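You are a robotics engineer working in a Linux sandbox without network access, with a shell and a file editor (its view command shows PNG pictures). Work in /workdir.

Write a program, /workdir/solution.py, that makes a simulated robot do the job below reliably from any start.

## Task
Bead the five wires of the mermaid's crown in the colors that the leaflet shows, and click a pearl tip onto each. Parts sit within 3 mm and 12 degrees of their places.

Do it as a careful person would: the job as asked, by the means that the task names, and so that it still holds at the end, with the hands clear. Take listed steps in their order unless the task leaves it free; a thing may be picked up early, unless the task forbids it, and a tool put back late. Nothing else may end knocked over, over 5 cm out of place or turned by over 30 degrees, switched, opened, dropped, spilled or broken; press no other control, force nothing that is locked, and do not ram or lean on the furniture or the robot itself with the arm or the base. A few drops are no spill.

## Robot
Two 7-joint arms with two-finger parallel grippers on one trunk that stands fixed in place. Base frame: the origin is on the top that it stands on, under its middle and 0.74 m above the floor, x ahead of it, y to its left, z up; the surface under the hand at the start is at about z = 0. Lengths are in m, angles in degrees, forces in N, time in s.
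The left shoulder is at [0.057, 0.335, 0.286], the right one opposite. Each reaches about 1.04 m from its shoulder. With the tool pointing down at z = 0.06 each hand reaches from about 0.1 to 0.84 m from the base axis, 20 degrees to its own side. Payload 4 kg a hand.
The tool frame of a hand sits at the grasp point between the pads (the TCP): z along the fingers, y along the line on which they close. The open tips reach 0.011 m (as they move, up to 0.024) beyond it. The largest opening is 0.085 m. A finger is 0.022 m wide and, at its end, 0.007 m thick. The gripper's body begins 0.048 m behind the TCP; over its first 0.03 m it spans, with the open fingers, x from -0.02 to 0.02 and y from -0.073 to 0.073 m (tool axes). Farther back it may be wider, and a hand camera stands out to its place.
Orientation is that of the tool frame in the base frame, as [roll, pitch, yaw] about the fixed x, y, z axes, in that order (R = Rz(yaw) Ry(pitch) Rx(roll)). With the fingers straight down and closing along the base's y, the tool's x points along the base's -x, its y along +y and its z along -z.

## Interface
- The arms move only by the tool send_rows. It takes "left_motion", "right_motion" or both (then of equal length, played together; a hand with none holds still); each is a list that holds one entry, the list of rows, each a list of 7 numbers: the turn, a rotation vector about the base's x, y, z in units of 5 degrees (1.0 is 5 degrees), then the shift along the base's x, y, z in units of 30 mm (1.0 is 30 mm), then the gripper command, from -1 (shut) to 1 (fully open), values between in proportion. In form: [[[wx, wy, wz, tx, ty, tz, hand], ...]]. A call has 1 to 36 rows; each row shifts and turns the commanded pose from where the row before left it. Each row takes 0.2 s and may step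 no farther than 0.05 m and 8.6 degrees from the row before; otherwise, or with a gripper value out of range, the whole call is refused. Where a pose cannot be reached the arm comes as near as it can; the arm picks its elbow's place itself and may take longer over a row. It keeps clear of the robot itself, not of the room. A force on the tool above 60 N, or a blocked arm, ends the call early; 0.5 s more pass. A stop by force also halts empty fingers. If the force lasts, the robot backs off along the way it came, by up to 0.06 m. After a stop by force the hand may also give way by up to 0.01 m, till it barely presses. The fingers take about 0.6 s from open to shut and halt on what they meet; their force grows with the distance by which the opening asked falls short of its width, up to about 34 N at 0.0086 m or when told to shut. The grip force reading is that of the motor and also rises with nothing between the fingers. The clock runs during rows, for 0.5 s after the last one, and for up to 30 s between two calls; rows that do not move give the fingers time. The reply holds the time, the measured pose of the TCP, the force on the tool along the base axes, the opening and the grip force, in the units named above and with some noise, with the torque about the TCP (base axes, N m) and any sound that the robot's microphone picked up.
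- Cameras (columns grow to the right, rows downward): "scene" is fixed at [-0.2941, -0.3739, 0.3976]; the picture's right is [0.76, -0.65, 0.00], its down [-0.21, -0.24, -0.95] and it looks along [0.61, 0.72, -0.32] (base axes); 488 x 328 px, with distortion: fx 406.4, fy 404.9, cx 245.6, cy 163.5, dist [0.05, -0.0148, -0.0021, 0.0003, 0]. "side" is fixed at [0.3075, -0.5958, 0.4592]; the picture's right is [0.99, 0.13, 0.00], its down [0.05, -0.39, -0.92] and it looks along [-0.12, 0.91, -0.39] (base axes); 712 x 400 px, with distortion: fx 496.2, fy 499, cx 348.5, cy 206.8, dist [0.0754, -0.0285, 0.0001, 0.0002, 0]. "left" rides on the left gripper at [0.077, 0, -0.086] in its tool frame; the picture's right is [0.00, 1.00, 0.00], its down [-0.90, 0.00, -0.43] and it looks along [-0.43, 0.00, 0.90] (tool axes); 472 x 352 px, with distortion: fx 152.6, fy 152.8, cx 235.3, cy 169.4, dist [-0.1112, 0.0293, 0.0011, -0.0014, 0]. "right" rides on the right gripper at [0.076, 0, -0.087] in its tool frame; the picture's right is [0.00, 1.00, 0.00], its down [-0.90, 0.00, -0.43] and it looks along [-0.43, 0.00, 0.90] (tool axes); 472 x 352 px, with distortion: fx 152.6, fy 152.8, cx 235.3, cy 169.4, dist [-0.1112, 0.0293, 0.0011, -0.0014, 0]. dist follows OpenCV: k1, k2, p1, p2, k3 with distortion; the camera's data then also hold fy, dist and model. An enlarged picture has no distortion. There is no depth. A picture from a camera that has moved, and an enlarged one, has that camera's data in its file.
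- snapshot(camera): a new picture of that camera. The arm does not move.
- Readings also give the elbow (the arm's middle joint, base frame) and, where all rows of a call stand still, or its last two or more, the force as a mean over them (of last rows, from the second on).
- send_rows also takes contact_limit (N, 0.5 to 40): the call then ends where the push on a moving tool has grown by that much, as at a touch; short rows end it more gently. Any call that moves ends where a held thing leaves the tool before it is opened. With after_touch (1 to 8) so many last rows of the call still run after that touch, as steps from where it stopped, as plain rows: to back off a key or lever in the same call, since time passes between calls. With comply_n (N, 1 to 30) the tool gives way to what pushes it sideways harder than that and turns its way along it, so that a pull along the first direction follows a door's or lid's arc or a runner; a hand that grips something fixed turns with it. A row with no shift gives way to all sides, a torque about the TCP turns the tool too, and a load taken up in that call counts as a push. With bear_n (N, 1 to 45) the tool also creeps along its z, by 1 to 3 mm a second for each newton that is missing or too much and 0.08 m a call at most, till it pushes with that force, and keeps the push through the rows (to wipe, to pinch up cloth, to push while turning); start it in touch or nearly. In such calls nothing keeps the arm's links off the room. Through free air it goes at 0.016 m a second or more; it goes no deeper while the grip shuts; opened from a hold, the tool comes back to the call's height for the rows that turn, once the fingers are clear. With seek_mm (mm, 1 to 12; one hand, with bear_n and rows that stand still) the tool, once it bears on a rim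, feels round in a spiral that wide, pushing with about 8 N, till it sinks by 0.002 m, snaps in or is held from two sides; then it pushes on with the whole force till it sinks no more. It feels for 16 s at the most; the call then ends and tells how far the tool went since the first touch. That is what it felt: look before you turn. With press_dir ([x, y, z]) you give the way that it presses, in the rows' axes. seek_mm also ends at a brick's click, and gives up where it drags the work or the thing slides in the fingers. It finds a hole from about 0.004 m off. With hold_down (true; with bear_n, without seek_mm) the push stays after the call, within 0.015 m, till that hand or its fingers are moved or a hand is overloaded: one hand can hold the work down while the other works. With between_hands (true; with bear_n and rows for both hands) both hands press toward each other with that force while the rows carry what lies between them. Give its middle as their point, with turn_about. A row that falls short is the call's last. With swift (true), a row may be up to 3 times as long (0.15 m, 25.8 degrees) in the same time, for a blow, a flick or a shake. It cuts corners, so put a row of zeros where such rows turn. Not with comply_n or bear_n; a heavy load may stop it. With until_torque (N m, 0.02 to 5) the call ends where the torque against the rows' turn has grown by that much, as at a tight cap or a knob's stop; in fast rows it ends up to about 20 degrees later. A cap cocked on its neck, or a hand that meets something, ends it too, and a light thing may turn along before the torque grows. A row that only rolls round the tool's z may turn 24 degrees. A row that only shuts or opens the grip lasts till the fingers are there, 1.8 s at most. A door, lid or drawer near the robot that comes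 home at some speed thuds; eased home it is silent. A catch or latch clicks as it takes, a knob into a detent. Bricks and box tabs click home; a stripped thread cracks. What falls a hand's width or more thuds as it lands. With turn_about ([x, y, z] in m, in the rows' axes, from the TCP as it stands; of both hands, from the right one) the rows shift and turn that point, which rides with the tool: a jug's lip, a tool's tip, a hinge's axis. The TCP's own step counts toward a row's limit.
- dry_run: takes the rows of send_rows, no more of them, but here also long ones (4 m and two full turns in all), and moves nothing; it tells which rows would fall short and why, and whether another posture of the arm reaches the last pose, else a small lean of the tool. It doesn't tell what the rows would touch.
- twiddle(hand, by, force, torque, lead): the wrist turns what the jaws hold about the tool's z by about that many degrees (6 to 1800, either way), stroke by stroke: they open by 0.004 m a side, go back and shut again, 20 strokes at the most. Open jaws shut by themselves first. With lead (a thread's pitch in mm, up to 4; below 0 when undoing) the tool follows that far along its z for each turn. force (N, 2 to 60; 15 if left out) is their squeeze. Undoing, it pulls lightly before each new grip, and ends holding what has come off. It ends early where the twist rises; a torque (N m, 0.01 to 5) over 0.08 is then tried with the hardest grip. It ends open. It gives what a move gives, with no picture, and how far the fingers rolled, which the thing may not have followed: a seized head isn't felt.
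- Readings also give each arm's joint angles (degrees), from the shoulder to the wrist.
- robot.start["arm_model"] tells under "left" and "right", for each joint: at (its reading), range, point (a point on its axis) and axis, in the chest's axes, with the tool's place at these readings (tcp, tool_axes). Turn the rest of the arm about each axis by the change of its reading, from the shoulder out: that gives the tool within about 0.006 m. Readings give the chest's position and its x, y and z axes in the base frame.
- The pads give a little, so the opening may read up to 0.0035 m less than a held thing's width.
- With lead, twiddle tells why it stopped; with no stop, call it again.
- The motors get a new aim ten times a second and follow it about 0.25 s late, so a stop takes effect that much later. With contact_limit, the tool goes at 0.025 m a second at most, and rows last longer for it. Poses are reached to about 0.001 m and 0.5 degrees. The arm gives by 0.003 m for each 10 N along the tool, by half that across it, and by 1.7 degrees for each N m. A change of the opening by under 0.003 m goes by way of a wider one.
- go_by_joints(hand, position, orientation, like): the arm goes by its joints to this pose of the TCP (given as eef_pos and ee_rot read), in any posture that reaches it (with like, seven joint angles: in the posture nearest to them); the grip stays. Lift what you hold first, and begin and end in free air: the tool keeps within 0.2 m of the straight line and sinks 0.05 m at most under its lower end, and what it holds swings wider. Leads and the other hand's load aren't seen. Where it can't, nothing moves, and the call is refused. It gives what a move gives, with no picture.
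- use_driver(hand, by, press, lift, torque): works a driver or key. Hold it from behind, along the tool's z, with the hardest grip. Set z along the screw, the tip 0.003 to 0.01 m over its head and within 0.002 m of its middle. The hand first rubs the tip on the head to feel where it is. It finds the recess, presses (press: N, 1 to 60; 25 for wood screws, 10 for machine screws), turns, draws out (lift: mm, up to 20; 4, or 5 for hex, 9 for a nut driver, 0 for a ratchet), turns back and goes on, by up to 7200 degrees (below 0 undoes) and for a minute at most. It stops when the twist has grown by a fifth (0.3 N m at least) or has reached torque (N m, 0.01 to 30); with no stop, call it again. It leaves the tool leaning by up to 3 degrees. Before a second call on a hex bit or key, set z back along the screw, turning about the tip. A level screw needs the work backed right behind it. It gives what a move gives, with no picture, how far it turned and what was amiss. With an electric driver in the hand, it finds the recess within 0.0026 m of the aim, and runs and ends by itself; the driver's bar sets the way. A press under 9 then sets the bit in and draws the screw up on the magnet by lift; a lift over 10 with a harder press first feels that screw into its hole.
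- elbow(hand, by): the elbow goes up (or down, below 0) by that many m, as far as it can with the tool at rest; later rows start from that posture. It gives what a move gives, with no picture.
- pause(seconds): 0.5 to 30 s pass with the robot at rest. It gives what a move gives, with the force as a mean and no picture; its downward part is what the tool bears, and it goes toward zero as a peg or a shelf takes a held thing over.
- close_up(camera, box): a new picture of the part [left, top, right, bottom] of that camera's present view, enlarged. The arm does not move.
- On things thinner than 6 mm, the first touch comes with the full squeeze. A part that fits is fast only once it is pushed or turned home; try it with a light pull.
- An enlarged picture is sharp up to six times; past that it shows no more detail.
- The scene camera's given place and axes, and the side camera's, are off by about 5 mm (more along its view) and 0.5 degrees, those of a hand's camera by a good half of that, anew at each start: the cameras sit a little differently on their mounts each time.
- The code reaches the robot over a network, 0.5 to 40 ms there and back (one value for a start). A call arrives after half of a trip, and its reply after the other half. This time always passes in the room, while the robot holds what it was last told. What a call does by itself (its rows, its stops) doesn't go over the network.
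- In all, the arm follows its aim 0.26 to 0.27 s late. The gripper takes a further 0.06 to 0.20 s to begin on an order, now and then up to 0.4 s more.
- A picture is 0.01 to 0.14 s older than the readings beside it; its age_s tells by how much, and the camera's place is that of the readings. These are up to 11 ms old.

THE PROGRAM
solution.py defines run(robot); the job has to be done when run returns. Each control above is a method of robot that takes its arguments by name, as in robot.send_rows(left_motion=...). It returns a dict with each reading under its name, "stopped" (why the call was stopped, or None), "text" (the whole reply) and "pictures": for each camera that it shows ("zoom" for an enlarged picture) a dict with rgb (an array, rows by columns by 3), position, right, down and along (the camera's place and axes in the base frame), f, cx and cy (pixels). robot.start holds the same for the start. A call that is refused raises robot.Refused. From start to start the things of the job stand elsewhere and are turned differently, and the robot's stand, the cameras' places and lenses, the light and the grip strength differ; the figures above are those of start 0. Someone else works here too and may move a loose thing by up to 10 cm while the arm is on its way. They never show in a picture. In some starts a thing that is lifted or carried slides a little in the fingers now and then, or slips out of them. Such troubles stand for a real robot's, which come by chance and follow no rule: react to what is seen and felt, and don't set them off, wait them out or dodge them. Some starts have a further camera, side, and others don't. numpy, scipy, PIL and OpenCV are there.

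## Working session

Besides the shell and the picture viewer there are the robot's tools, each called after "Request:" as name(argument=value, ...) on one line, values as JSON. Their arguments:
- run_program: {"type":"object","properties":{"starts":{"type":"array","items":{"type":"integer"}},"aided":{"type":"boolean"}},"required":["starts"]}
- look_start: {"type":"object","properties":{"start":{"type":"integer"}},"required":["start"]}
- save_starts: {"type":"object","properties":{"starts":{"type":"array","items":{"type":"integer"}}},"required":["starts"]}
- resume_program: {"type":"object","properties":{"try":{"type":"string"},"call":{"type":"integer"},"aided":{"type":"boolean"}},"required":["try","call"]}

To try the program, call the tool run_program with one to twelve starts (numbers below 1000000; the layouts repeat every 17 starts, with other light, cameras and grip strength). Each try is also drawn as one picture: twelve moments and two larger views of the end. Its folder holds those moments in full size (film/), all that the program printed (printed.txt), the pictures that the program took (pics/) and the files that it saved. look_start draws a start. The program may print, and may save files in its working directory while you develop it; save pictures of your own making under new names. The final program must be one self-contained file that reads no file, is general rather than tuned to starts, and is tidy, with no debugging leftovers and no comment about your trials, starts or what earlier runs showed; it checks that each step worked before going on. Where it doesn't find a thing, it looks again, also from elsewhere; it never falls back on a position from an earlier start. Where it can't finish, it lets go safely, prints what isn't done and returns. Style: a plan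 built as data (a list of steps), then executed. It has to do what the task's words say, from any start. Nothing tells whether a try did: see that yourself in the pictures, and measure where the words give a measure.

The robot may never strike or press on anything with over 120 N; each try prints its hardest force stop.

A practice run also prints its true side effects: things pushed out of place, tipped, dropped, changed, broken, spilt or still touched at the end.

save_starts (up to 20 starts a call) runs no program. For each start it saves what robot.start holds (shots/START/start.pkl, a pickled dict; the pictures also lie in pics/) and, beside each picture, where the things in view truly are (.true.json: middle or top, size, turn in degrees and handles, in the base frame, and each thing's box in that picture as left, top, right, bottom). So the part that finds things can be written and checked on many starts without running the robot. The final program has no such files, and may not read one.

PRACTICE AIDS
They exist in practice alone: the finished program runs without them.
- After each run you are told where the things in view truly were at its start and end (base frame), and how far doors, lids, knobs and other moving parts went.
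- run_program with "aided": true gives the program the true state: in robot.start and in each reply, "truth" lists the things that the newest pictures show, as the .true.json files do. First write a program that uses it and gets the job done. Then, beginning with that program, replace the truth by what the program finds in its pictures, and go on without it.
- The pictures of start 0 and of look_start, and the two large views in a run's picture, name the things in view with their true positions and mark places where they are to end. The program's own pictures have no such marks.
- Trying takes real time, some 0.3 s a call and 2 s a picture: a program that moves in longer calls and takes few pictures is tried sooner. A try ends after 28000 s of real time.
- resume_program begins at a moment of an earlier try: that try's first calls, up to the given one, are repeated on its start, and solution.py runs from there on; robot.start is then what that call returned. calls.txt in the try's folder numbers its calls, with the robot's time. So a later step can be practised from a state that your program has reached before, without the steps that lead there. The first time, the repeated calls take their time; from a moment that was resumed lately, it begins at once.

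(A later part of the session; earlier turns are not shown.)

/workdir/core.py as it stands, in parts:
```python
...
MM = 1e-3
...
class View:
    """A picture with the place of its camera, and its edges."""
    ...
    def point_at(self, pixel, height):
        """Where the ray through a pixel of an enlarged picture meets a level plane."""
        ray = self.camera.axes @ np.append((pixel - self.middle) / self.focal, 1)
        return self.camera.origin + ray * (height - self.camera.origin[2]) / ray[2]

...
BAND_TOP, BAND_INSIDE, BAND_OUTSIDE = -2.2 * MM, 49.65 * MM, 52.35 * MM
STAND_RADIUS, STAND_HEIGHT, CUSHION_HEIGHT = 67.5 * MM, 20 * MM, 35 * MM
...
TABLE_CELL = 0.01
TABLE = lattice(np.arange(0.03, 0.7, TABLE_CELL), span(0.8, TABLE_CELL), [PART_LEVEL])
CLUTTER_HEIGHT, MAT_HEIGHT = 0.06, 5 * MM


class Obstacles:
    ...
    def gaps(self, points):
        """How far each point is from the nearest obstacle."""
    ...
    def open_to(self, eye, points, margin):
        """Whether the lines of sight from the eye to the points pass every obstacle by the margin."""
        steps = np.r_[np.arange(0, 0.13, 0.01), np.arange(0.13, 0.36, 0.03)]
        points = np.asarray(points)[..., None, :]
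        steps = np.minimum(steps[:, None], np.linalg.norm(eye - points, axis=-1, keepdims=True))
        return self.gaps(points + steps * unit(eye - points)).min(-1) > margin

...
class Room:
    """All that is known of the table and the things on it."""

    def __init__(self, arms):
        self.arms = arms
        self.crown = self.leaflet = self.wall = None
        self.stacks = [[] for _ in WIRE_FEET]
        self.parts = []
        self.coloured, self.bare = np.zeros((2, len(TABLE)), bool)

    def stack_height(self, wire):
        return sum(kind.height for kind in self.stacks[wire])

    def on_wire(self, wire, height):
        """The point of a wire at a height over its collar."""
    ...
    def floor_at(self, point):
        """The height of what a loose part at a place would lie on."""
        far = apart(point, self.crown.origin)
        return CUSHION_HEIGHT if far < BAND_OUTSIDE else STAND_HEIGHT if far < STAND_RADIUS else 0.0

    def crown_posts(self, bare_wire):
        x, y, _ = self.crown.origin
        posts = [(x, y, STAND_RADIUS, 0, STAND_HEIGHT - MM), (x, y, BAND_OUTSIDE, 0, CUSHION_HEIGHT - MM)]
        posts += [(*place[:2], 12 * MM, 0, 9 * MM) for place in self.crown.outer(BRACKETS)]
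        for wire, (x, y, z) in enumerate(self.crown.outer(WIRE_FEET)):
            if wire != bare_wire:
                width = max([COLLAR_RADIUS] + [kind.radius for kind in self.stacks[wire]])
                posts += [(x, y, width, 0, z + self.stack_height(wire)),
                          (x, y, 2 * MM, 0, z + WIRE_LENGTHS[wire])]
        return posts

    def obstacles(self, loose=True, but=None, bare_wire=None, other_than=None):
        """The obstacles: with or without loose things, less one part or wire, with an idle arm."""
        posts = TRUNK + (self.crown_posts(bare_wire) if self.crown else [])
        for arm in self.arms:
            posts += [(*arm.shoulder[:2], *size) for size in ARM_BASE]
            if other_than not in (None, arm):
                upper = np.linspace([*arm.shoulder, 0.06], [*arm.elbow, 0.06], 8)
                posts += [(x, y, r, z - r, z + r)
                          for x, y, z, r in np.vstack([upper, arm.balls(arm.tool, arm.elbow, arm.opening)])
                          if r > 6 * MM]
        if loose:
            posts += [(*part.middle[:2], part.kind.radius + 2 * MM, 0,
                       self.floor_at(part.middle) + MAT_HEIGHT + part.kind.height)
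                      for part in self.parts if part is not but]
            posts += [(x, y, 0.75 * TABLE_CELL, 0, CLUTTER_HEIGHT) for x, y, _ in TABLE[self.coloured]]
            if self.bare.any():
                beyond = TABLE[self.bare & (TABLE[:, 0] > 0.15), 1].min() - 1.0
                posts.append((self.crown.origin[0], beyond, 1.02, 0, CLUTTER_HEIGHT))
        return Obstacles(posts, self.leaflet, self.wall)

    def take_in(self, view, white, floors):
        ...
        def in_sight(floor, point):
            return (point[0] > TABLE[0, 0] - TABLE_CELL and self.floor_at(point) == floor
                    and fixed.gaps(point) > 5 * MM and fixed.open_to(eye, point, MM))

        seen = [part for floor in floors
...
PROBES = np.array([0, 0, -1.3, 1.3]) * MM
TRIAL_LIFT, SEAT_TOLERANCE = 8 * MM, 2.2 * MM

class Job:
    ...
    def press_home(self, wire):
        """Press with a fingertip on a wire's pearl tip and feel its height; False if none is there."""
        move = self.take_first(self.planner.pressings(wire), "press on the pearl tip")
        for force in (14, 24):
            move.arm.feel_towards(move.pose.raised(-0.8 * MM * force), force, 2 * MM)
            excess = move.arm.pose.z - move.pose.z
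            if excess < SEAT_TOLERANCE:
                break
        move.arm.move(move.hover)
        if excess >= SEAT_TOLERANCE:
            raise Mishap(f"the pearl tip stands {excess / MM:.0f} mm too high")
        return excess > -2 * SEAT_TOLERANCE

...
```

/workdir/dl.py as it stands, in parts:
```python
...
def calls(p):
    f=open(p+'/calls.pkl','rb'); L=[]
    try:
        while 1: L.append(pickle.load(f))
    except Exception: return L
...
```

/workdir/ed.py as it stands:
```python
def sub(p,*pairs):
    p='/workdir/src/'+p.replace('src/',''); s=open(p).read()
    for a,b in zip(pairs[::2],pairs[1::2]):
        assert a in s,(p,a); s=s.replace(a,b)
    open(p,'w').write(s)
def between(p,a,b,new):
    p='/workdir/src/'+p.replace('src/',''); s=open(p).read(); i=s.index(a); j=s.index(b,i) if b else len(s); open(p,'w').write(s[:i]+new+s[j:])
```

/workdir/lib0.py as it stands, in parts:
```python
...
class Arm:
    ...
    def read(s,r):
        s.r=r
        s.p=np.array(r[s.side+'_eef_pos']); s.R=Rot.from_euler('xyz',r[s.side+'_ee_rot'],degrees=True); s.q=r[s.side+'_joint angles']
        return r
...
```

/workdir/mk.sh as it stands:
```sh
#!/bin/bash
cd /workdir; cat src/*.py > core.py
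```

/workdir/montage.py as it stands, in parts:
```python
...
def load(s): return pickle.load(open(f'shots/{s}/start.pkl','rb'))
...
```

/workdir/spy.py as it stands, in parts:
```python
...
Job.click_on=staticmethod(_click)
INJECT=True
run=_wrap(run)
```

View /tmp/m.png

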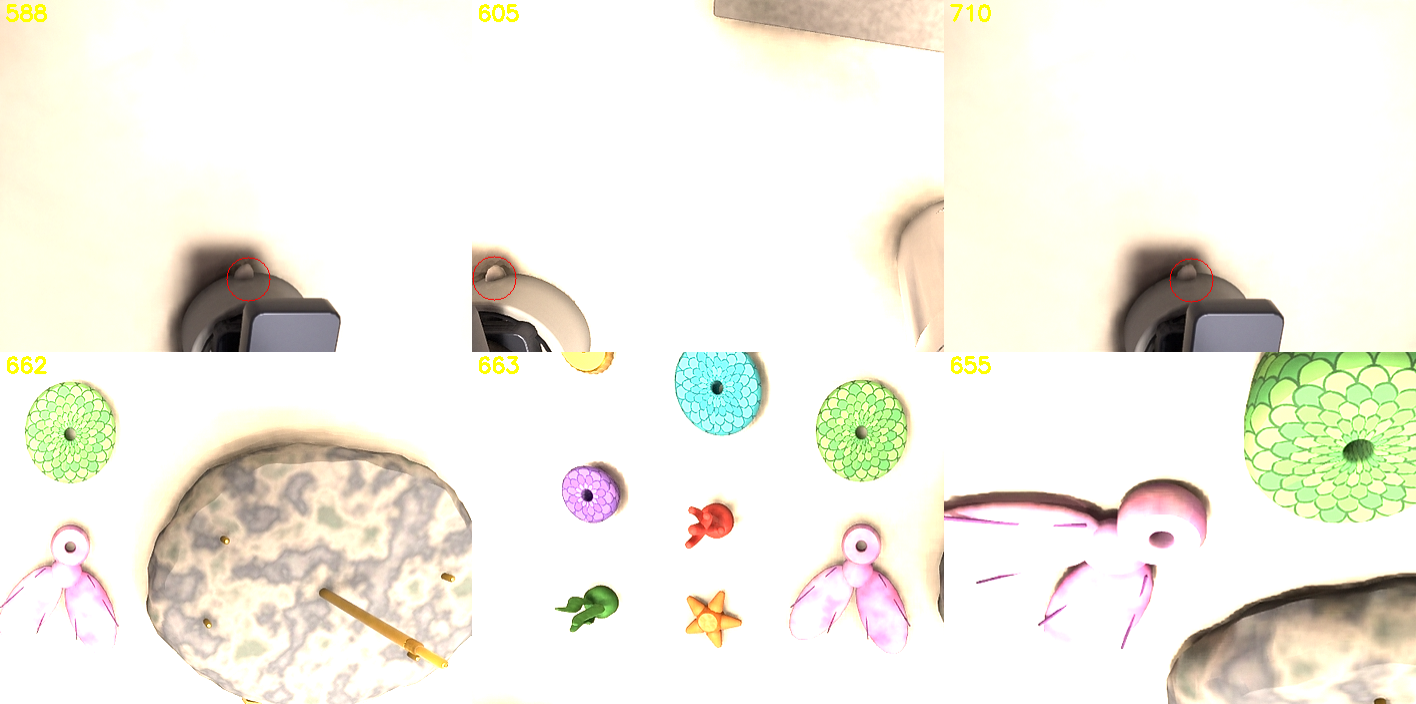

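```bash
cd /workdir && python - <<'E'
import pickle,numpy as np,cv2,core
f=open('/workdir/runs/026_start208/calls.pkl','rb')
for i in range(663): n,k,r=pickle.load(f)
v=core.View(r['pictures']['zoom']); print(v.rgb.shape,v.camera.origin)
s=np.array([v.rgb.shape[1]/472,v.rgb.shape[0]/352])
for z in (0.02,0.03,0.04): print('base',np.round(v.point_at(np.array([322,240])*s,z),3))
for z in (0.12,0.15,0.18,0.21): print('top',np.round(v.point_at(np.array([445,311])*s,z),3))
E
grep -h "measure_crown" runs/026_start208/out.txt | head -1 | cut -c1-90
python - <<'E'
import glob,json,re,numpy as np
lo=[];hi=[]
for f in glob.glob('/workdir/runs/02[036]_start*/out.txt')+glob.glob('/workdir/runs/019_start*/out.txt'):
    t=open(f).read(); m=re.search(r'measure_crown \[(.*?)\]',t)
    if not m: continue
    c=np.array(m[1].split(),float)
    P=np.array([x[1].split() for x in re.findall(r'measure_part \d views (\w+ \w+) at \[(.*?)\].* s0\.[5-9]',t)],float)
    lo.append(round((P[:,1]-c[1]).min())); hi.append(round((P[:,1]-c[1]).max()))
print(sorted(lo)[:10],sorted(hi)[-10:])
E
```

```text
(351, 472, 3) [ 0.2942 -0.5879  0.4356]
base [ 0.209 -0.748  0.02 ]
base [ 0.211 -0.744  0.03 ]
base [ 0.213 -0.74   0.04 ]
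top [ 0.193 -0.779  0.12 ]
top [ 0.203 -0.761  0.15 ]
top [ 0.213 -0.743  0.18 ]
top [ 0.222 -0.725  0.21 ]
[41 81s]    measure_crown [326.3 -67.3  40.1] az 171.1 s0.85 mount [ 0.44  2.97 -3.48  0.1
[-325, -325, -325, -323, -323, -323, -320, -314, -313, -313] [353, 353, 355, 357, 358, 359, 360, 361, 361, 373]
```

```bash
cd /workdir && python - <<'E'
from ed import sub
f='src/f_room.py'
sub(f,'''CLUTTER_HEIGHT, MAT_HEIGHT = 0.06, 5 * MM
''','''CLUTTER_HEIGHT, MAT_HEIGHT = 0.06, 5 * MM
OWN_PATCH, OTHER_WORK, OTHER_WORK_HEIGHT = 0.44, 0.55, 0.27
''')
sub(f,'''    """All that is known of the table and the things on it."""
''','''    """All that is known of the table and the things on it.

    The job's own patch ends some way to the right of the crown.  Beyond it lies other work,
    which may stand tall and is left alone.
    """
''')
sub(f,'''        posts = [(x, y, STAND_RADIUS, 0, STAND_HEIGHT - MM), (x, y, BAND_OUTSIDE, 0, CUSHION_HEIGHT - MM)]
''','''        posts = [(x, y, STAND_RADIUS, 0, STAND_HEIGHT - MM), (x, y, BAND_OUTSIDE, 0, CUSHION_HEIGHT - MM),
                 (x, y - OTHER_WORK - 1.0, 1.0, 0, OTHER_WORK_HEIGHT)]
''')
sub(f,'''            return (point[0] > TABLE[0, 0] - TABLE_CELL and self.floor_at(point) == floor
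                    and fixed.gaps(point) > 5 * MM and fixed.open_to(eye, point, MM))
''','''            return (point[0] > TABLE[0, 0] - TABLE_CELL and point[1] > self.crown.origin[1] - OWN_PATCH
                    and self.floor_at(point) == floor
                    and fixed.gaps(point) > 5 * MM and fixed.open_to(eye, point, MM))
''')
sub(f,'def crown_posts(self, bare_wire):','def work_posts(self, bare_wire):')
sub(f,'self.crown_posts(bare_wire)','self.work_posts(bare_wire)')
f='src/h_job.py'
sub(f,'TRIAL_LIFT, SEAT_TOLERANCE = 8 * MM, 2.2 * MM','TRIAL_LIFT, SEATED = 8 * MM, (-4.5 * MM, 1.5 * MM)')
sub(f,'''            if excess < SEAT_TOLERANCE:''','''            if excess < SEATED[1]:''')
sub(f,'''        if excess >= SEAT_TOLERANCE:''','''        if excess >= SEATED[1]:''')
sub(f,'''        return excess > -2 * SEAT_TOLERANCE''','''        return excess > SEATED[0]''')
E
grep -rn crown_posts *.py | grep -v "core.py\|solution.py" | head -3; ./mk.sh; python lint.py; sed -n '/^\[581/,/^\[649/p' runs/026_start208/out.txt | grep "travel\|swing\|!!" | cut -c1-70 | sed 's/  */ /g' | head -30
```

```text
unused run 1954
[583 854s] travel l (0.288 0.124 0.350 y0 p-0) elbow 3 q[52, 0, 11,
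[587 856s] travel l (0.178 0.123 0.350 y-0 p0) elbow 9 q[63, -9, 2,
[591 862s] swing_to l (0.412 0.255 0.660 y-12 p45) elbow 7 q[12, -1
[593 863s] travel l (0.412 0.255 0.660 y-12 p45) elbow 7 q[12, -15,
[595 866s] travel r (0.478 -0.258 0.348 y-0 p0) elbow 10 q[5, 15, -
[599 870s] travel r (0.289 -0.257 0.354 y0 p-0) elbow 10 q[7, -9, -
[603 873s] travel r (0.177 -0.254 0.349 y-0 p0) elbow 72 q[8, -25, 
[607 878s] travel r (0.420 -0.330 0.660 y0 p45) elbow 21 q[7, -15, 
[609 881s] travel l (0.558 0.214 0.350 y0 p0) elbow 9 q[12, 27, 0, 
[613 884s] travel l (0.368 0.213 0.350 y0 p0) elbow 5 q[17, 2, -3, 
[617 887s] travel l (0.218 0.214 0.350 y-0 p0) elbow 27 q[21, -16, 
[621 891s] travel l (0.414 0.257 0.662 y-12 p45) elbow 27 q[22, -15
[623 894s] travel r (0.508 -0.167 0.350 y-0 p0) elbow 12 q[17, 22, 
[627 899s] travel r (0.368 -0.167 0.350 y-0 p0) elbow 9 q[21, 5, -6
[631 902s] travel r (0.179 -0.167 0.349 y0 p-0) elbow 39 q[31, -15,
[635 906s] travel r (0.409 0.034 0.350 y0 p-0) elbow 42 q[36, 28, -
[639 909s] travel r (0.218 0.034 0.350 y0 p0) elbow 32 q[48, 12, -2
[641 909s] !! take_first Mishap('there is no clear way to look over th
[643 914s] travel r (0.409 -0.346 0.350 y-0 p-0) elbow 2 q[0, 5, 2,
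[647 917s] travel r (0.218 -0.347 0.350 y-0 p-0) elbow 19 q[-1, -21
```

```bash
cd /workdir && sed -i 's/^INJECT=True/INJECT=False/' spy.py && ./mk.sh && cp core.py solution.py && python -c "import solution"
```

```text
(no output)
```

Request:
run_program(starts=[212,213,214,215,216,217,218,219,220,221,222,223], aided=false)

```text
start 212: the program ran to its end; ended at 771 s after 529 calls; force stops 0; side effects: none; picture: runs/027_start212/film.png
truly, at the start (base frame, m): purple bead middle [0.099, -0.071, 0.007], turned -25.0 degrees; teal bead middle [0.19, 0.353, 0.008], turned -170.0 degrees; yellow bead middle [0.133, 0.254, 0.005], turned -38.0 degrees; purple bead middle [0.269, 0.123, 0.007], turned 55.0 degrees; yellow bead middle [0.182, 0.294, 0.005], turned 42.0 degrees; teal bead middle [0.145, 0.51, 0.008], turned -21.0 degrees; yellow bead middle [0.435, -0.063, 0.005], turned 130.0 degrees; pink bead middle [0.212, 0.037, 0.011], turned 138.0 degrees; teal bead middle [0.135, 0.149, 0.008], turned 35.0 degrees; yellow bead middle [0.218, 0.267, 0.005], turned -84.0 degrees; purple bead middle [0.429, 0.456, 0.012], turned 30.0 degrees; purple bead middle [0.526, 0.47, 0.007], turned 45.0 degrees; pearl tip middle [0.218, 0.322, 0.009], turned -150.0 degrees; pearl tip middle [0.145, 0.446, 0.009], turned 167.0 degrees; pearl tip middle [0.199, 0.166, 0.009], turned -65.0 degrees; pearl tip middle [0.052, 0.158, 0.009], turned -147.0 degrees
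truly, at the end (base frame, m): purple bead middle [0.327, 0.268, 0.047], turned -59.0 degrees; teal bead middle [0.294, 0.256, 0.048], turned -98.0 degrees; yellow bead middle [0.281, 0.196, 0.061], turned -42.0 degrees; purple bead middle [0.304, 0.171, 0.047], turned 99.0 degrees; yellow bead middle [0.277, 0.229, 0.045], turned 53.0 degrees; teal bead middle [0.277, 0.229, 0.058], turned -24.0 degrees; yellow bead middle [0.295, 0.256, 0.061], turned 127.0 degrees; pink bead middle [0.277, 0.228, 0.082], turned 132.0 degrees; teal bead middle [0.281, 0.196, 0.048], turned 31.0 degrees; yellow bead middle [0.277, 0.229, 0.071], turned -72.0 degrees; purple bead middle [0.281, 0.195, 0.073], turned -50.0 degrees; purple bead middle [0.295, 0.256, 0.073], turned 26.0 degrees; pearl tip middle [0.326, 0.268, 0.063], turned 179.0 degrees; pearl tip middle [0.304, 0.171, 0.063], turned 107.0 degrees; pearl tip middle [0.277, 0.228, 0.096], turned -65.0 degrees; pearl tip middle [0.295, 0.256, 0.088], turned 152.0 degrees
The crown is finished.

start 213: the program ran to its end; ended at 766 s after 504 calls; force stops 0; side effects: none; picture: runs/027_start213/film.png
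truly, at the start (base frame, m): purple bead middle [0.373, -0.05, 0.012], turned 178.0 degrees; teal bead middle [0.163, 0.23, 0.008], turned -161.0 degrees; yellow bead middle [0.222, 0.275, 0.005], turned 28.0 degrees; purple bead middle [0.138, -0.073, 0.007], turned -29.0 degrees; yellow bead middle [0.221, 0.49, 0.005], turned 95.0 degrees; teal bead middle [0.152, 0.173, 0.008], turned 42.0 degrees; yellow bead middle [0.272, -0.048, 0.008], turned -61.0 degrees; pink bead middle [0.419, -0.029, 0.007], turned -102.0 degrees; teal bead middle [0.262, 0.126, 0.008], turned -176.0 degrees; yellow bead middle [0.204, 0.016, 0.008], turned 11.0 degrees; purple bead middle [0.55, 0.494, 0.007], turned 90.0 degrees; purple bead middle [0.378, 0.303, 0.007], turned -63.0 degrees; pearl tip middle [0.269, 0.554, 0.009], turned 172.0 degrees; pearl tip middle [0.146, 0.496, 0.009], turned 147.0 degrees; pearl tip middle [0.113, 0.402, 0.009], turned 145.0 degrees; pearl tip middle [0.112, 0.113, 0.009], turned -128.0 degrees
truly, at the end (base frame, m): purple bead middle [0.309, 0.169, 0.047], turned -121.0 degrees; teal bead middle [0.279, 0.223, 0.058], turned -116.0 degrees; yellow bead middle [0.278, 0.224, 0.045], turned 12.0 degrees; purple bead middle [0.323, 0.266, 0.047], turned -73.0 degrees; yellow bead middle [0.284, 0.191, 0.061], turned 19.0 degrees; teal bead middle [0.284, 0.191, 0.048], turned 42.0 degrees; yellow bead middle [0.294, 0.252, 0.061], turned -155.0 degrees; pink bead middle [0.278, 0.223, 0.082], turned 133.0 degrees; teal bead middle [0.294, 0.252, 0.048], turned -176.0 degrees; yellow bead middle [0.278, 0.224, 0.071], turned 76.0 degrees; purple bead middle [0.284, 0.191, 0.073], turned 135.0 degrees; purple bead middle [0.294,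 0.252, 0.073], turned -62.0 degrees; pearl tip middle [0.284, 0.19, 0.088], turned 38.0 degrees; pearl tip middle [0.278, 0.223, 0.096], turned 103.0 degrees; pearl tip middle [0.324, 0.266, 0.063], turned 101.0 degrees; pearl tip middle [0.308, 0.168, 0.063], turned -113.0 degrees
The crown is finished.

start 214: the program ran to its end; ended at 881 s after 582 calls; force stops 0; side effects: none; picture: runs/027_start214/film.png
truly, at the start (base frame, m): purple bead middle [0.378, -0.026, 0.012], turned -107.0 degrees; teal bead middle [0.357, 0.425, 0.013], turned -36.0 degrees; yellow bead middle [0.187, 0.171, 0.005], turned -172.0 degrees; purple bead middle [0.116, -0.075, 0.007], turned 85.0 degrees; yellow bead middle [0.444, 0.547, 0.005], turned 9.0 degrees; teal bead middle [0.446, 0.445, 0.013], turned -82.0 degrees; yellow bead middle [0.299, 0.012, 0.01], turned -173.0 degrees; pink bead middle [0.211, 0.322, 0.006], turned 78.0 degrees; teal bead middle [0.405, 0.335, 0.013], turned 32.0 degrees; yellow bead middle [0.19, -0.065, 0.005], turned -58.0 degrees; purple bead middle [0.198, 0.394, 0.007], turned 30.0 degrees; purple bead middle [0.516, 0.52, 0.007], turned -131.0 degrees; pearl tip middle [0.342, 0.518, 0.009], turned 63.0 degrees; pearl tip middle [0.242, 0.291, 0.009], turned -85.0 degrees; pearl tip middle [0.387, 0.389, 0.014], turned -53.0 degrees; pearl tip middle [0.395, -0.097, 0.009], turned 143.0 degrees
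truly, at the end (base frame, m): purple bead middle [0.322, 0.267, 0.047], turned -123.0 degrees; teal bead middle [0.293, 0.255, 0.048], turned -67.0 degrees; yellow bead middle [0.276, 0.226, 0.045], turned -171.0 degrees; purple bead middle [0.306, 0.169, 0.047], turned 23.0 degrees; yellow bead middle [0.276, 0.226, 0.071], turned 22.0 degrees; teal bead middle [0.276, 0.226, 0.058], turned -73.0 degrees; yellow bead middle [0.281, 0.193, 0.061], turned -173.0 degrees; pink bead middle [0.276, 0.226, 0.082], turned 76.0 degrees; teal bead middle [0.281, 0.193, 0.048], turned 33.0 degrees; yellow bead middle [0.293, 0.255, 0.061], turned -60.0 degrees; purple bead middle [0.293, 0.255, 0.073], turned 15.0 degrees; purple bead middle [0.281, 0.193, 0.073], turned 170.0 degrees; pearl tip middle [0.292, 0.254, 0.088], turned 63.0 degrees; pearl tip middle [0.276, 0.225, 0.096], turned -99.0 degrees; pearl tip middle [0.323, 0.268, 0.063], turned -51.0 degrees; pearl tip middle [0.282, 0.193, 0.088], turned -155.0 degrees
Mishap in 'mount a purple bead on wire 1': the purple bead has slipped from the fingertips.
The crown is finished.

start 215: the program ran to its end; ended at 725 s after 498 calls; force stops 0; side effects: none; picture: runs/027_start215/film.png
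truly, at the start (base frame, m): purple bead middle [0.288, 0.05, 0.012], turned 135.0 degrees; teal bead middle [0.426, 0.564, 0.008], turned 149.0 degrees; yellow bead middle [0.07, 0.076, 0.005], turned 46.0 degrees; purple bead middle [0.179, -0.069, 0.007], turned -94.0 degrees; yellow bead middle [0.301, 0.573, 0.005], turned -76.0 degrees; teal bead middle [0.29, 0.378, 0.013], turned -61.0 degrees; yellow bead middle [0.127, 0.156, 0.005], turned -13.0 degrees; pink bead middle [0.219, 0.165, 0.006], turned 117.0 degrees; teal bead middle [0.48, -0.085, 0.008], turned -75.0 degrees; yellow bead middle [0.215, 0.264, 0.005], turned -77.0 degrees; purple bead middle [0.201, 0.468, 0.007], turned -89.0 degrees; purple bead middle [0.242, 0.293, 0.007], turned -120.0 degrees; pearl tip middle [0.192, 0.295, 0.009], turned 43.0 degrees; pearl tip middle [0.388, 0.423, 0.014], turned -108.0 degrees; pearl tip middle [0.44, 0.403, 0.014], turned -43.0 degrees; pearl tip middle [0.361, 0.038, 0.014], turned -32.0 degrees
truly, at the end (base frame, m): purple bead middle [0.305, 0.172, 0.047], turned 179.0 degrees; teal bead middle [0.276, 0.228, 0.058], turned 178.0 degrees; purple bead middle [0.324, 0.268, 0.047], turned -112.0 degrees; yellow bead middle [0.276, 0.227, 0.071], turned -77.0 degrees; teal bead middle [0.281, 0.195, 0.048], turned -63.0 degrees; yellow bead middle [0.293, 0.256, 0.061], turned -14.0 degrees; pink bead middle [0.276, 0.227, 0.082], turned 115.0 degrees; teal bead middle [0.293, 0.256, 0.048], turned -108.0 degrees; yellow bead middle [0.281, 0.194, 0.061], turned -79.0 degrees; purple bead middle [0.281, 0.194, 0.073], turned -106.0 degrees; purple bead middle [0.293, 0.256, 0.073], turned -121.0 degrees; pearl tip middle [0.281,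 0.194, 0.088], turned 102.0 degrees; pearl tip middle [0.293, 0.256, 0.088], turned -155.0 degrees; pearl tip middle [0.277, 0.227, 0.096], turned -60.0 degrees; pearl tip middle [0.324, 0.268, 0.063], turned -33.0 degrees; pearl tip middle [0.305, 0.171, 0.063], turned 66.0 degrees
The crown is finished.

start 216: the program ran to its end; ended at 901 s after 619 calls; force stops 0; side effects: none; picture: runs/027_start216/film.png
truly, at the start (base frame, m): purple bead middle [0.381, -0.053, 0.012], turned 48.0 degrees; teal bead middle [0.431, 0.43, 0.013], turned 3.0 degrees; yellow bead middle [0.128, 0.118, 0.005], turned -109.0 degrees; purple bead middle [0.419, -0.079, 0.007], turned 45.0 degrees; yellow bead middle [0.28, 0.279, 0.005], turned -10.0 degrees; teal bead middle [0.276, 0.368, 0.013], turned 67.0 degrees; yellow bead middle [0.223, 0.039, 0.01], turned 18.0 degrees; pink bead middle [0.198, 0.174, 0.006], turned -79.0 degrees; teal bead middle [0.158, 0.228, 0.008], turned 33.0 degrees; yellow bead middle [0.411, -0.041, 0.007], turned 48.0 degrees; purple bead middle [0.257, 0.544, 0.007], turned 2.0 degrees; purple bead middle [0.212, 0.263, 0.007], turned -1.0 degrees; pearl tip middle [0.295, 0.459, 0.014], turned 71.0 degrees; pearl tip middle [0.431, 0.362, 0.014], turned -99.0 degrees; pearl tip middle [0.459, 0.555, 0.009], turned 65.0 degrees; pearl tip middle [0.196, 0.305, 0.009], turned 134.0 degrees
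truly, at the end (base frame, m): purple bead middle [0.305, 0.171, 0.047], turned 109.0 degrees; teal bead middle [0.277, 0.228, 0.058], turned 16.0 degrees; yellow bead middle [0.277, 0.228, 0.045], turned -113.0 degrees; purple bead middle [0.327, 0.268, 0.047], turned 11.0 degrees; yellow bead middle [0.277, 0.228, 0.071], turned -71.0 degrees; teal bead middle [0.281, 0.195, 0.048], turned 78.0 degrees; yellow bead middle [0.295, 0.256, 0.061], turned 45.0 degrees; pink bead middle [0.277, 0.228, 0.082], turned -77.0 degrees; teal bead middle [0.295, 0.256, 0.048], turned 91.0 degrees; yellow bead middle [0.282, 0.195, 0.061], turned 117.0 degrees; purple bead middle [0.282, 0.195, 0.073], turned -89.0 degrees; purple bead middle [0.294, 0.255, 0.073], turned 0.0 degrees; pearl tip middle [0.326, 0.267, 0.063], turned 69.0 degrees; pearl tip middle [0.295, 0.256, 0.088], turned -130.0 degrees; pearl tip middle [0.304, 0.171, 0.063], turned 5.0 degrees; pearl tip middle [0.281, 0.195, 0.089], turned 179.0 degrees
Mishap in 'mount a teal bead on wire 3': the teal bead is not where it was.
The crown is finished.

start 217: the program ran to its end; ended at 988 s after 673 calls; force stops 0; side effects: none; picture: runs/027_start217/film.png
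truly, at the start (base frame, m): purple bead middle [0.167, -0.375, 0.007], turned 73.0 degrees; teal bead middle [0.315, 0.256, 0.008], turned 44.0 degrees; yellow bead middle [0.174, -0.296, 0.005], turned 150.0 degrees; purple bead middle [0.358, -0.296, 0.007], turned -89.0 degrees; yellow bead middle [0.514, 0.211, 0.005], turned -132.0 degrees; teal bead middle [0.204, 0.031, 0.008], turned -2.0 degrees; yellow bead middle [0.176, 0.061, 0.005], turned -81.0 degrees; pink bead middle [0.239, 0.057, 0.006], turned 100.0 degrees; teal bead middle [0.304, -0.273, 0.013], turned 169.0 degrees; yellow bead middle [0.316, -0.35, 0.005], turned -42.0 degrees; purple bead middle [0.176, -0.001, 0.007], turned -176.0 degrees; purple bead middle [0.194, 0.271, 0.007], turned -26.0 degrees; pearl tip middle [0.546, 0.197, 0.009], turned 127.0 degrees; pearl tip middle [0.141, -0.016, 0.009], turned -145.0 degrees; pearl tip middle [0.332, 0.082, 0.014], turned 95.0 degrees; pearl tip middle [0.462, -0.358, 0.009], turned 134.0 degrees
truly, at the end (base frame, m): purple bead middle [0.12, -0.325, 0.007], turned 74.0 degrees; yellow bead middle [0.295, -0.029, 0.061], turned 87.0 degrees; purple bead middle [0.325, -0.016, 0.047], turned -75.0 degrees; yellow bead middle [0.278, -0.057, 0.071], turned -91.0 degrees; teal bead middle [0.295, -0.029, 0.048], turned -20.0 degrees; yellow bead middle [0.282, -0.089, 0.061], turned -86.0 degrees; pink bead middle [0.278, -0.058, 0.082], turned 95.0 degrees; teal bead middle [0.282, -0.09, 0.048], turned -121.0 degrees; purple bead middle [0.307, -0.113, 0.047], turned 124.0 degrees; purple bead middle [0.295, -0.029, 0.073], turned -13.0 degrees; pearl tip middle [0.278, -0.057, 0.096], turned 171.0 degrees; pearl tip middle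 [0.325, -0.016, 0.063], turned 95.0 degrees; pearl tip middle [0.306, -0.113, 0.063], turned 164.0 degrees; pearl tip middle [0.295, -0.028, 0.088], turned -2.0 degrees
Mishap in 'mount a purple bead on wire 1': the purple bead has been moved.
Mishap in 'mount a purple bead on wire 1': there is no clear way to the purple bead.
Mishap in 'mount a purple bead on wire 4': there is no clear way to the purple bead.
Mishap in 'mount a purple bead on wire 4': there is no clear way to the purple bead.
Mishap in 'mount a purple bead on wire 4': there is no clear way to the purple bead.
Giving up 'mount a purple bead on wire 4': no purple bead is to be found.
Not done: mount a purple bead on wire 4; mount a pearl tip on wire 4.

start 218: the program ran to its end; ended at 834 s after 559 calls; force stops 0; side effects: none; picture: runs/027_start218/film.png
truly, at the start (base frame, m): purple bead middle [0.163, -0.332, 0.007], turned -104.0 degrees; teal bead middle [0.316, 0.159, 0.013], turned -79.0 degrees; yellow bead middle [0.174, -0.11, 0.005], turned 166.0 degrees; purple bead middle [0.275, -0.252, 0.012], turned 107.0 degrees; yellow bead middle [0.219, 0.009, 0.005], turned 106.0 degrees; teal bead middle [0.34, 0.286, 0.008], turned -161.0 degrees; yellow bead middle [0.097, -0.138, 0.005], turned -89.0 degrees; pink bead middle [0.125, -0.013, 0.006], turned -141.0 degrees; teal bead middle [0.26, -0.324, 0.013], turned -13.0 degrees; yellow bead middle [0.159, -0.18, 0.005], turned 56.0 degrees; purple bead middle [0.528, 0.166, 0.007], turned -141.0 degrees; purple bead middle [0.45, 0.218, 0.007], turned 168.0 degrees; pearl tip middle [0.221, 0.245, 0.009], turned 75.0 degrees; pearl tip middle [0.152, 0.178, 0.009], turned -87.0 degrees; pearl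 tip middle [0.157, 0.012, 0.009], turned 127.0 degrees; pearl tip middle [0.28, 0.037, 0.009], turned -41.0 degrees
truly, at the end (base frame, m): purple bead middle [0.325, -0.017, 0.047], turned -144.0 degrees; teal bead middle [0.295, -0.028, 0.048], turned -129.0 degrees; yellow bead middle [0.277, -0.056, 0.045], turned 147.0 degrees; purple bead middle [0.295, -0.028, 0.073], turned 123.0 degrees; yellow bead middle [0.281, -0.089, 0.061], turned 102.0 degrees; teal bead middle [0.277, -0.056, 0.058], turned 103.0 degrees; yellow bead middle [0.277, -0.056, 0.071], turned -19.0 degrees; pink bead middle [0.277, -0.057, 0.082], turned -142.0 degrees; teal bead middle [0.282, -0.09, 0.048], turned -20.0 degrees; yellow bead middle [0.295, -0.028, 0.061], turned 50.0 degrees; purple bead middle [0.304, -0.114, 0.047], turned -150.0 degrees; purple bead middle [0.281, -0.09, 0.073], turned 94.0 degrees; pearl tip middle [0.294, -0.028, 0.089], turned 75.0 degrees; pearl tip middle [0.305, -0.113, 0.063], turned -162.0 degrees; pearl tip middle [0.277, -0.057, 0.096], turned 112.0 degrees; pearl tip middle [0.281, -0.09, 0.088], turned -26.0 degrees
Mishap in 'mount a yellow bead on wire 2': the yellow bead has been moved.
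The crown is finished.

start 219: the program ran to its end; ended at 762 s after 517 calls; force stops 0; side effects: none; picture: runs/027_start219/film.png
truly, at the start (base frame, m): purple bead middle [0.471, -0.105, 0.007], turned 110.0 degrees; teal bead middle [0.5, 0.501, 0.008], turned -145.0 degrees; yellow bead middle [0.205, 0.268, 0.005], turned 157.0 degrees; purple bead middle [0.161, 0.104, 0.007], turned 40.0 degrees; yellow bead middle [0.233, 0.548, 0.005], turned -38.0 degrees; teal bead middle [0.171, 0.236, 0.008], turned 98.0 degrees; yellow bead middle [0.423, -0.058, 0.005], turned 118.0 degrees; pink bead middle [0.289, 0.283, 0.006], turned 146.0 degrees; teal bead middle [0.315, -0.03, 0.013], turned 122.0 degrees; yellow bead middle [0.066, -0.065, 0.005], turned -163.0 degrees; purple bead middle [0.239, 0.385, 0.007], turned 85.0 degrees; purple bead middle [0.198, 0.476, 0.007], turned -171.0 degrees; pearl tip middle [0.315, 0.541, 0.009], turned -58.0 degrees; pearl tip middle [0.229, 0.327, 0.009], turned 124.0 degrees; pearl tip middle [0.302, 0.373, 0.014], turned -116.0 degrees; pearl tip middle [0.125, 0.18, 0.009], turned -45.0 degrees
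truly, at the end (base frame, m): purple bead middle [0.328, 0.268, 0.047], turned 73.0 degrees; teal bead middle [0.277, 0.231, 0.058], turned -138.0 degrees; yellow bead middle [0.279, 0.198, 0.061], turned 164.0 degrees; purple bead middle [0.301, 0.173, 0.047], turned 64.0 degrees; yellow bead middle [0.277, 0.231, 0.071], turned -47.0 degrees; teal bead middle [0.278, 0.198, 0.048], turned 152.0 degrees; yellow bead middle [0.296, 0.258, 0.061], turned 112.0 degrees; teal bead middle [0.296, 0.257, 0.048], turned 116.0 degrees; yellow bead middle [0.277, 0.231, 0.045], turned 146.0 degrees; purple bead middle [0.296, 0.258, 0.073], turned 111.0 degrees; purple bead middle [0.279, 0.198, 0.073], turned 90.0 degrees; pearl tip middle [0.301, 0.173, 0.063], turned -133.0 degrees; pearl tip middle [0.277, 0.231, 0.096], turned 122.0 degrees; pearl tip middle [0.328, 0.268, 0.063], turned -137.0 degrees; pearl tip middle [0.296, 0.258, 0.088], turned -47.0 degrees; pearl tip middle [0.279, 0.197, 0.088], turned -177.0 degrees
The crown is finished.

start 220: the program ran to its end; ended at 854 s after 576 calls; force stops 0; side effects: none; picture: runs/027_start220/film.png
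truly, at the start (base frame, m): purple bead middle [0.282, -0.073, 0.007], turned -150.0 degrees; teal bead middle [0.313, 0.348, 0.008], turned -146.0 degrees; yellow bead middle [0.224, 0.222, 0.005], turned 130.0 degrees; purple bead middle [0.146, 0.085, 0.007], turned -125.0 degrees; yellow bead middle [0.39, 0.492, 0.01], turned -87.0 degrees; teal bead middle [0.35, 0.513, 0.013], turned 108.0 degrees; yellow bead middle [0.171, 0.241, 0.005], turned -55.0 degrees; pink bead middle [0.126, 0.28, 0.006], turned -140.0 degrees; teal bead middle [0.161, -0.054, 0.008], turned 122.0 degrees; yellow bead middle [0.397, -0.011, 0.01], turned -57.0 degrees; purple bead middle [0.193, 0.176, 0.007], turned 62.0 degrees; purple bead middle [0.41, 0.414, 0.012], turned -83.0 degrees; pearl tip middle [0.217, 0.447, 0.007], turned -88.0 degrees; pearl tip middle [0.487, 0.427, 0.009], turned 154.0 degrees; pearl tip middle [0.228, 0.33, 0.009], turned 28.0 degrees; pearl tip middle [0.323, -0.092, 0.009], turned -76.0 degrees
truly, at the end (base frame, m): purple bead middle [0.304, 0.17, 0.047], turned -101.0 degrees; teal bead middle [0.281, 0.195, 0.048], turned -139.0 degrees; yellow bead middle [0.296, 0.255, 0.061], turned 141.0 degrees; purple bead middle [0.327, 0.266, 0.047], turned -160.0 degrees; yellow bead middle [0.278, 0.227, 0.071], turned -72.0 degrees; teal bead middle [0.278, 0.228, 0.058], turned 133.0 degrees; yellow bead middle [0.281, 0.195, 0.061], turned -5.0 degrees; pink bead middle [0.278, 0.227, 0.082], turned -145.0 degrees; teal bead middle [0.296, 0.255, 0.048], turned 120.0 degrees; yellow bead middle [0.278, 0.228, 0.045], turned -61.0 degrees; purple bead middle [0.296, 0.256, 0.073], turned 58.0 degrees; purple bead middle [0.281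, 0.194, 0.073], turned -156.0 degrees; pearl tip middle [0.278, 0.228, 0.096], turned 150.0 degrees; pearl tip middle [0.296, 0.256, 0.088], turned 123.0 degrees; pearl tip middle [0.327, 0.267, 0.063], turned 11.0 degrees; pearl tip middle [0.281, 0.195, 0.088], turned -76.0 degrees
Mishap in 'mount a yellow bead on wire 3': the yellow bead has been moved.
The crown is finished.

start 221: the program ran to its end; ended at 963 s after 628 calls; force stops 0; side effects: none; picture: runs/027_start221/film.png
truly, at the start (base frame, m): purple bead middle [0.123, 0.171, 0.007], turned -155.0 degrees; teal bead middle [0.179, 0.345, 0.008], turned -61.0 degrees; yellow bead middle [0.385, 0.347, 0.01], turned -146.0 degrees; purple bead middle [0.223, -0.004, 0.012], turned -174.0 degrees; yellow bead middle [0.234, 0.24, 0.005], turned -87.0 degrees; teal bead middle [0.515, 0.497, 0.008], turned 123.0 degrees; yellow bead middle [0.3, 0.31, 0.005], turned 43.0 degrees; pink bead middle [0.192, -0.071, 0.006], turned 51.0 degrees; teal bead middle [0.398, -0.053, 0.013], turned 89.0 degrees; yellow bead middle [0.185, 0.129, 0.005], turned -8.0 degrees; purple bead middle [0.476, 0.448, 0.012], turned 124.0 degrees; purple bead middle [0.448, 0.43, 0.012], turned 74.0 degrees; pearl tip middle [0.482, 0.403, 0.009], turned -170.0 degrees; pearl tip middle [0.21, 0.173, 0.009], turned -125.0 degrees; pearl tip middle [0.355, 0.011, 0.014], turned 128.0 degrees; pearl tip middle [0.203, 0.071, 0.007], turned -74.0 degrees
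truly, at the end (base frame, m): purple bead middle [0.325, 0.267, 0.047], turned -161.0 degrees; teal bead middle [0.295, 0.255, 0.048], turned -38.0 degrees; yellow bead middle [0.281, 0.194, 0.061], turned 143.0 degrees; purple bead middle [0.304, 0.171, 0.047], turned -134.0 degrees; yellow bead middle [0.295, 0.255, 0.061], turned -44.0 degrees; teal bead middle [0.277, 0.227, 0.058], turned 135.0 degrees; yellow bead middle [0.277, 0.227, 0.071], turned 41.0 degrees; pink bead middle [0.276, 0.227, 0.082], turned 80.0 degrees; teal bead middle [0.28, 0.194, 0.048], turned 107.0 degrees; yellow bead middle [0.277, 0.228, 0.045], turned -13.0 degrees; purple bead middle [0.281, 0.194, 0.073], turned 60.0 degrees; purple bead middle [0.294, 0.256, 0.073], turned 58.0 degrees; pearl tip middle [0.294, 0.256, 0.088], turned 175.0 degrees; pearl tip middle [0.281, 0.194, 0.089], turned -110.0 degrees; pearl tip middle [0.325, 0.267, 0.063], turned -124.0 degrees; pearl tip middle [0.277, 0.227, 0.096], turned 168.0 degrees
Mishap in 'mount a pearl tip on wire 5': the pearl tip has slipped from the fingertips.
The crown is finished.

start 222: the program ran to its end; ended at 828 s after 550 calls; force stops 0; side effects: none; picture: runs/027_start222/film.png
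truly, at the start (base frame, m): purple bead middle [0.391, -0.032, 0.012], turned 116.0 degrees; teal bead middle [0.361, 0.5, 0.008], turned -7.0 degrees; yellow bead middle [0.284, -0.071, 0.005], turned -103.0 degrees; purple bead middle [0.178, -0.051, 0.007], turned -81.0 degrees; yellow bead middle [0.196, 0.341, 0.005], turned 178.0 degrees; teal bead middle [0.479, 0.529, 0.008], turned -144.0 degrees; yellow bead middle [0.373, 0.324, 0.008], turned 154.0 degrees; pink bead middle [0.262, 0.012, 0.011], turned -56.0 degrees; teal bead middle [0.164, 0.198, 0.008], turned 175.0 degrees; yellow bead middle [0.116, 0.17, 0.005], turned -34.0 degrees; purple bead middle [0.427, 0.399, 0.012], turned -28.0 degrees; purple bead middle [0.21, 0.286, 0.007], turned -142.0 degrees; pearl tip middle [0.344, 0.571, 0.009], turned -17.0 degrees; pearl tip middle [0.403, 0.497, 0.009], turned -49.0 degrees; pearl tip middle [0.286, 0.329, 0.009], turned -55.0 degrees; pearl tip middle [0.143, 0.121, 0.009], turned -165.0 degrees
truly, at the end (base frame, m): purple bead middle [0.293, 0.256, 0.073], turned 114.0 degrees; teal bead middle [0.276, 0.227, 0.058], turned 161.0 degrees; yellow bead middle [0.276, 0.227, 0.045], turned -90.0 degrees; purple bead middle [0.324, 0.268, 0.047], turned -98.0 degrees; yellow bead middle [0.28, 0.195, 0.061], turned -154.0 degrees; teal bead middle [0.281, 0.194, 0.048], turned 139.0 degrees; yellow bead middle [0.275, 0.227, 0.071], turned 131.0 degrees; pink bead middle [0.276, 0.227, 0.082], turned -58.0 degrees; teal bead middle [0.293, 0.256, 0.048], turned 173.0 degrees; yellow bead middle [0.293, 0.256, 0.061], turned -36.0 degrees; purple bead middle [0.28, 0.194, 0.073], turned -88.0 degrees; purple bead middle [0.304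, 0.171, 0.047], turned -98.0 degrees; pearl tip middle [0.28, 0.194, 0.088], turned -122.0 degrees; pearl tip middle [0.304, 0.171, 0.063], turned -94.0 degrees; pearl tip middle [0.293, 0.256, 0.088], turned -56.0 degrees; pearl tip middle [0.276, 0.227, 0.096], turned -165.0 degrees
The crown is finished.

start 223: the program ran to its end; ended at 759 s after 518 calls; force stops 0; side effects: none; picture: runs/027_start223/film.png
truly, at the start (base frame, m): purple bead middle [0.125, -0.11, 0.007], turned 52.0 degrees; teal bead middle [0.509, 0.505, 0.008], turned -95.0 degrees; yellow bead middle [0.461, -0.103, 0.005], turned 30.0 degrees; purple bead middle [0.345, -0.052, 0.012], turned 95.0 degrees; yellow bead middle [0.173, 0.397, 0.005], turned -42.0 degrees; teal bead middle [0.152, 0.177, 0.008], turned -73.0 degrees; yellow bead middle [0.088, 0.035, 0.005], turned 72.0 degrees; pink bead middle [0.371, -0.021, 0.011], turned -29.0 degrees; teal bead middle [0.14, 0.027, 0.008], turned 122.0 degrees; yellow bead middle [0.17, 0.122, 0.005], turned -117.0 degrees; purple bead middle [0.204, 0.424, 0.007], turned 117.0 degrees; purple bead middle [0.267, 0.576, 0.007], turned -148.0 degrees; pearl tip middle [0.17, 0.491, 0.009], turned -68.0 degrees; pearl tip middle [0.145, 0.364, 0.009], turned 32.0 degrees; pearl tip middle [0.445, 0.449, 0.014], turned -71.0 degrees; pearl tip middle [0.145, -0.055, 0.009], turned -90.0 degrees
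truly, at the end (base frame, m): purple bead middle [0.301, 0.173, 0.047], turned 47.0 degrees; teal bead middle [0.277, 0.231, 0.058], turned -70.0 degrees; purple bead middle [0.296, 0.257, 0.073], turned 136.0 degrees; yellow bead middle [0.296, 0.258, 0.061], turned -47.0 degrees; teal bead middle [0.279, 0.198, 0.048], turned -78.0 degrees; yellow bead middle [0.278, 0.231, 0.045], turned 51.0 degrees; pink bead middle [0.278, 0.23, 0.082], turned -33.0 degrees; teal bead middle [0.297, 0.257, 0.048], turned 116.0 degrees; yellow bead middle [0.279, 0.198, 0.061], turned -123.0 degrees; purple bead middle [0.329, 0.268, 0.047], turned 66.0 degrees; purple bead middle [0.279, 0.197, 0.073], turned 116.0 degrees; pearl tip middle [0.302, 0.172, 0.063], turned -173.0 degrees; pearl tip middle [0.296, 0.257, 0.088], turned 31.0 degrees; pearl tip middle [0.328, 0.267, 0.063], turned -90.0 degrees; pearl tip middle [0.28, 0.197, 0.088], turned -59.0 degrees; pearl tip middle [0.278, 0.23, 0.096], turned 126.0 degrees
Mishap in 'mount a purple bead on wire 1': the purple bead has been moved.
The crown is finished.
```

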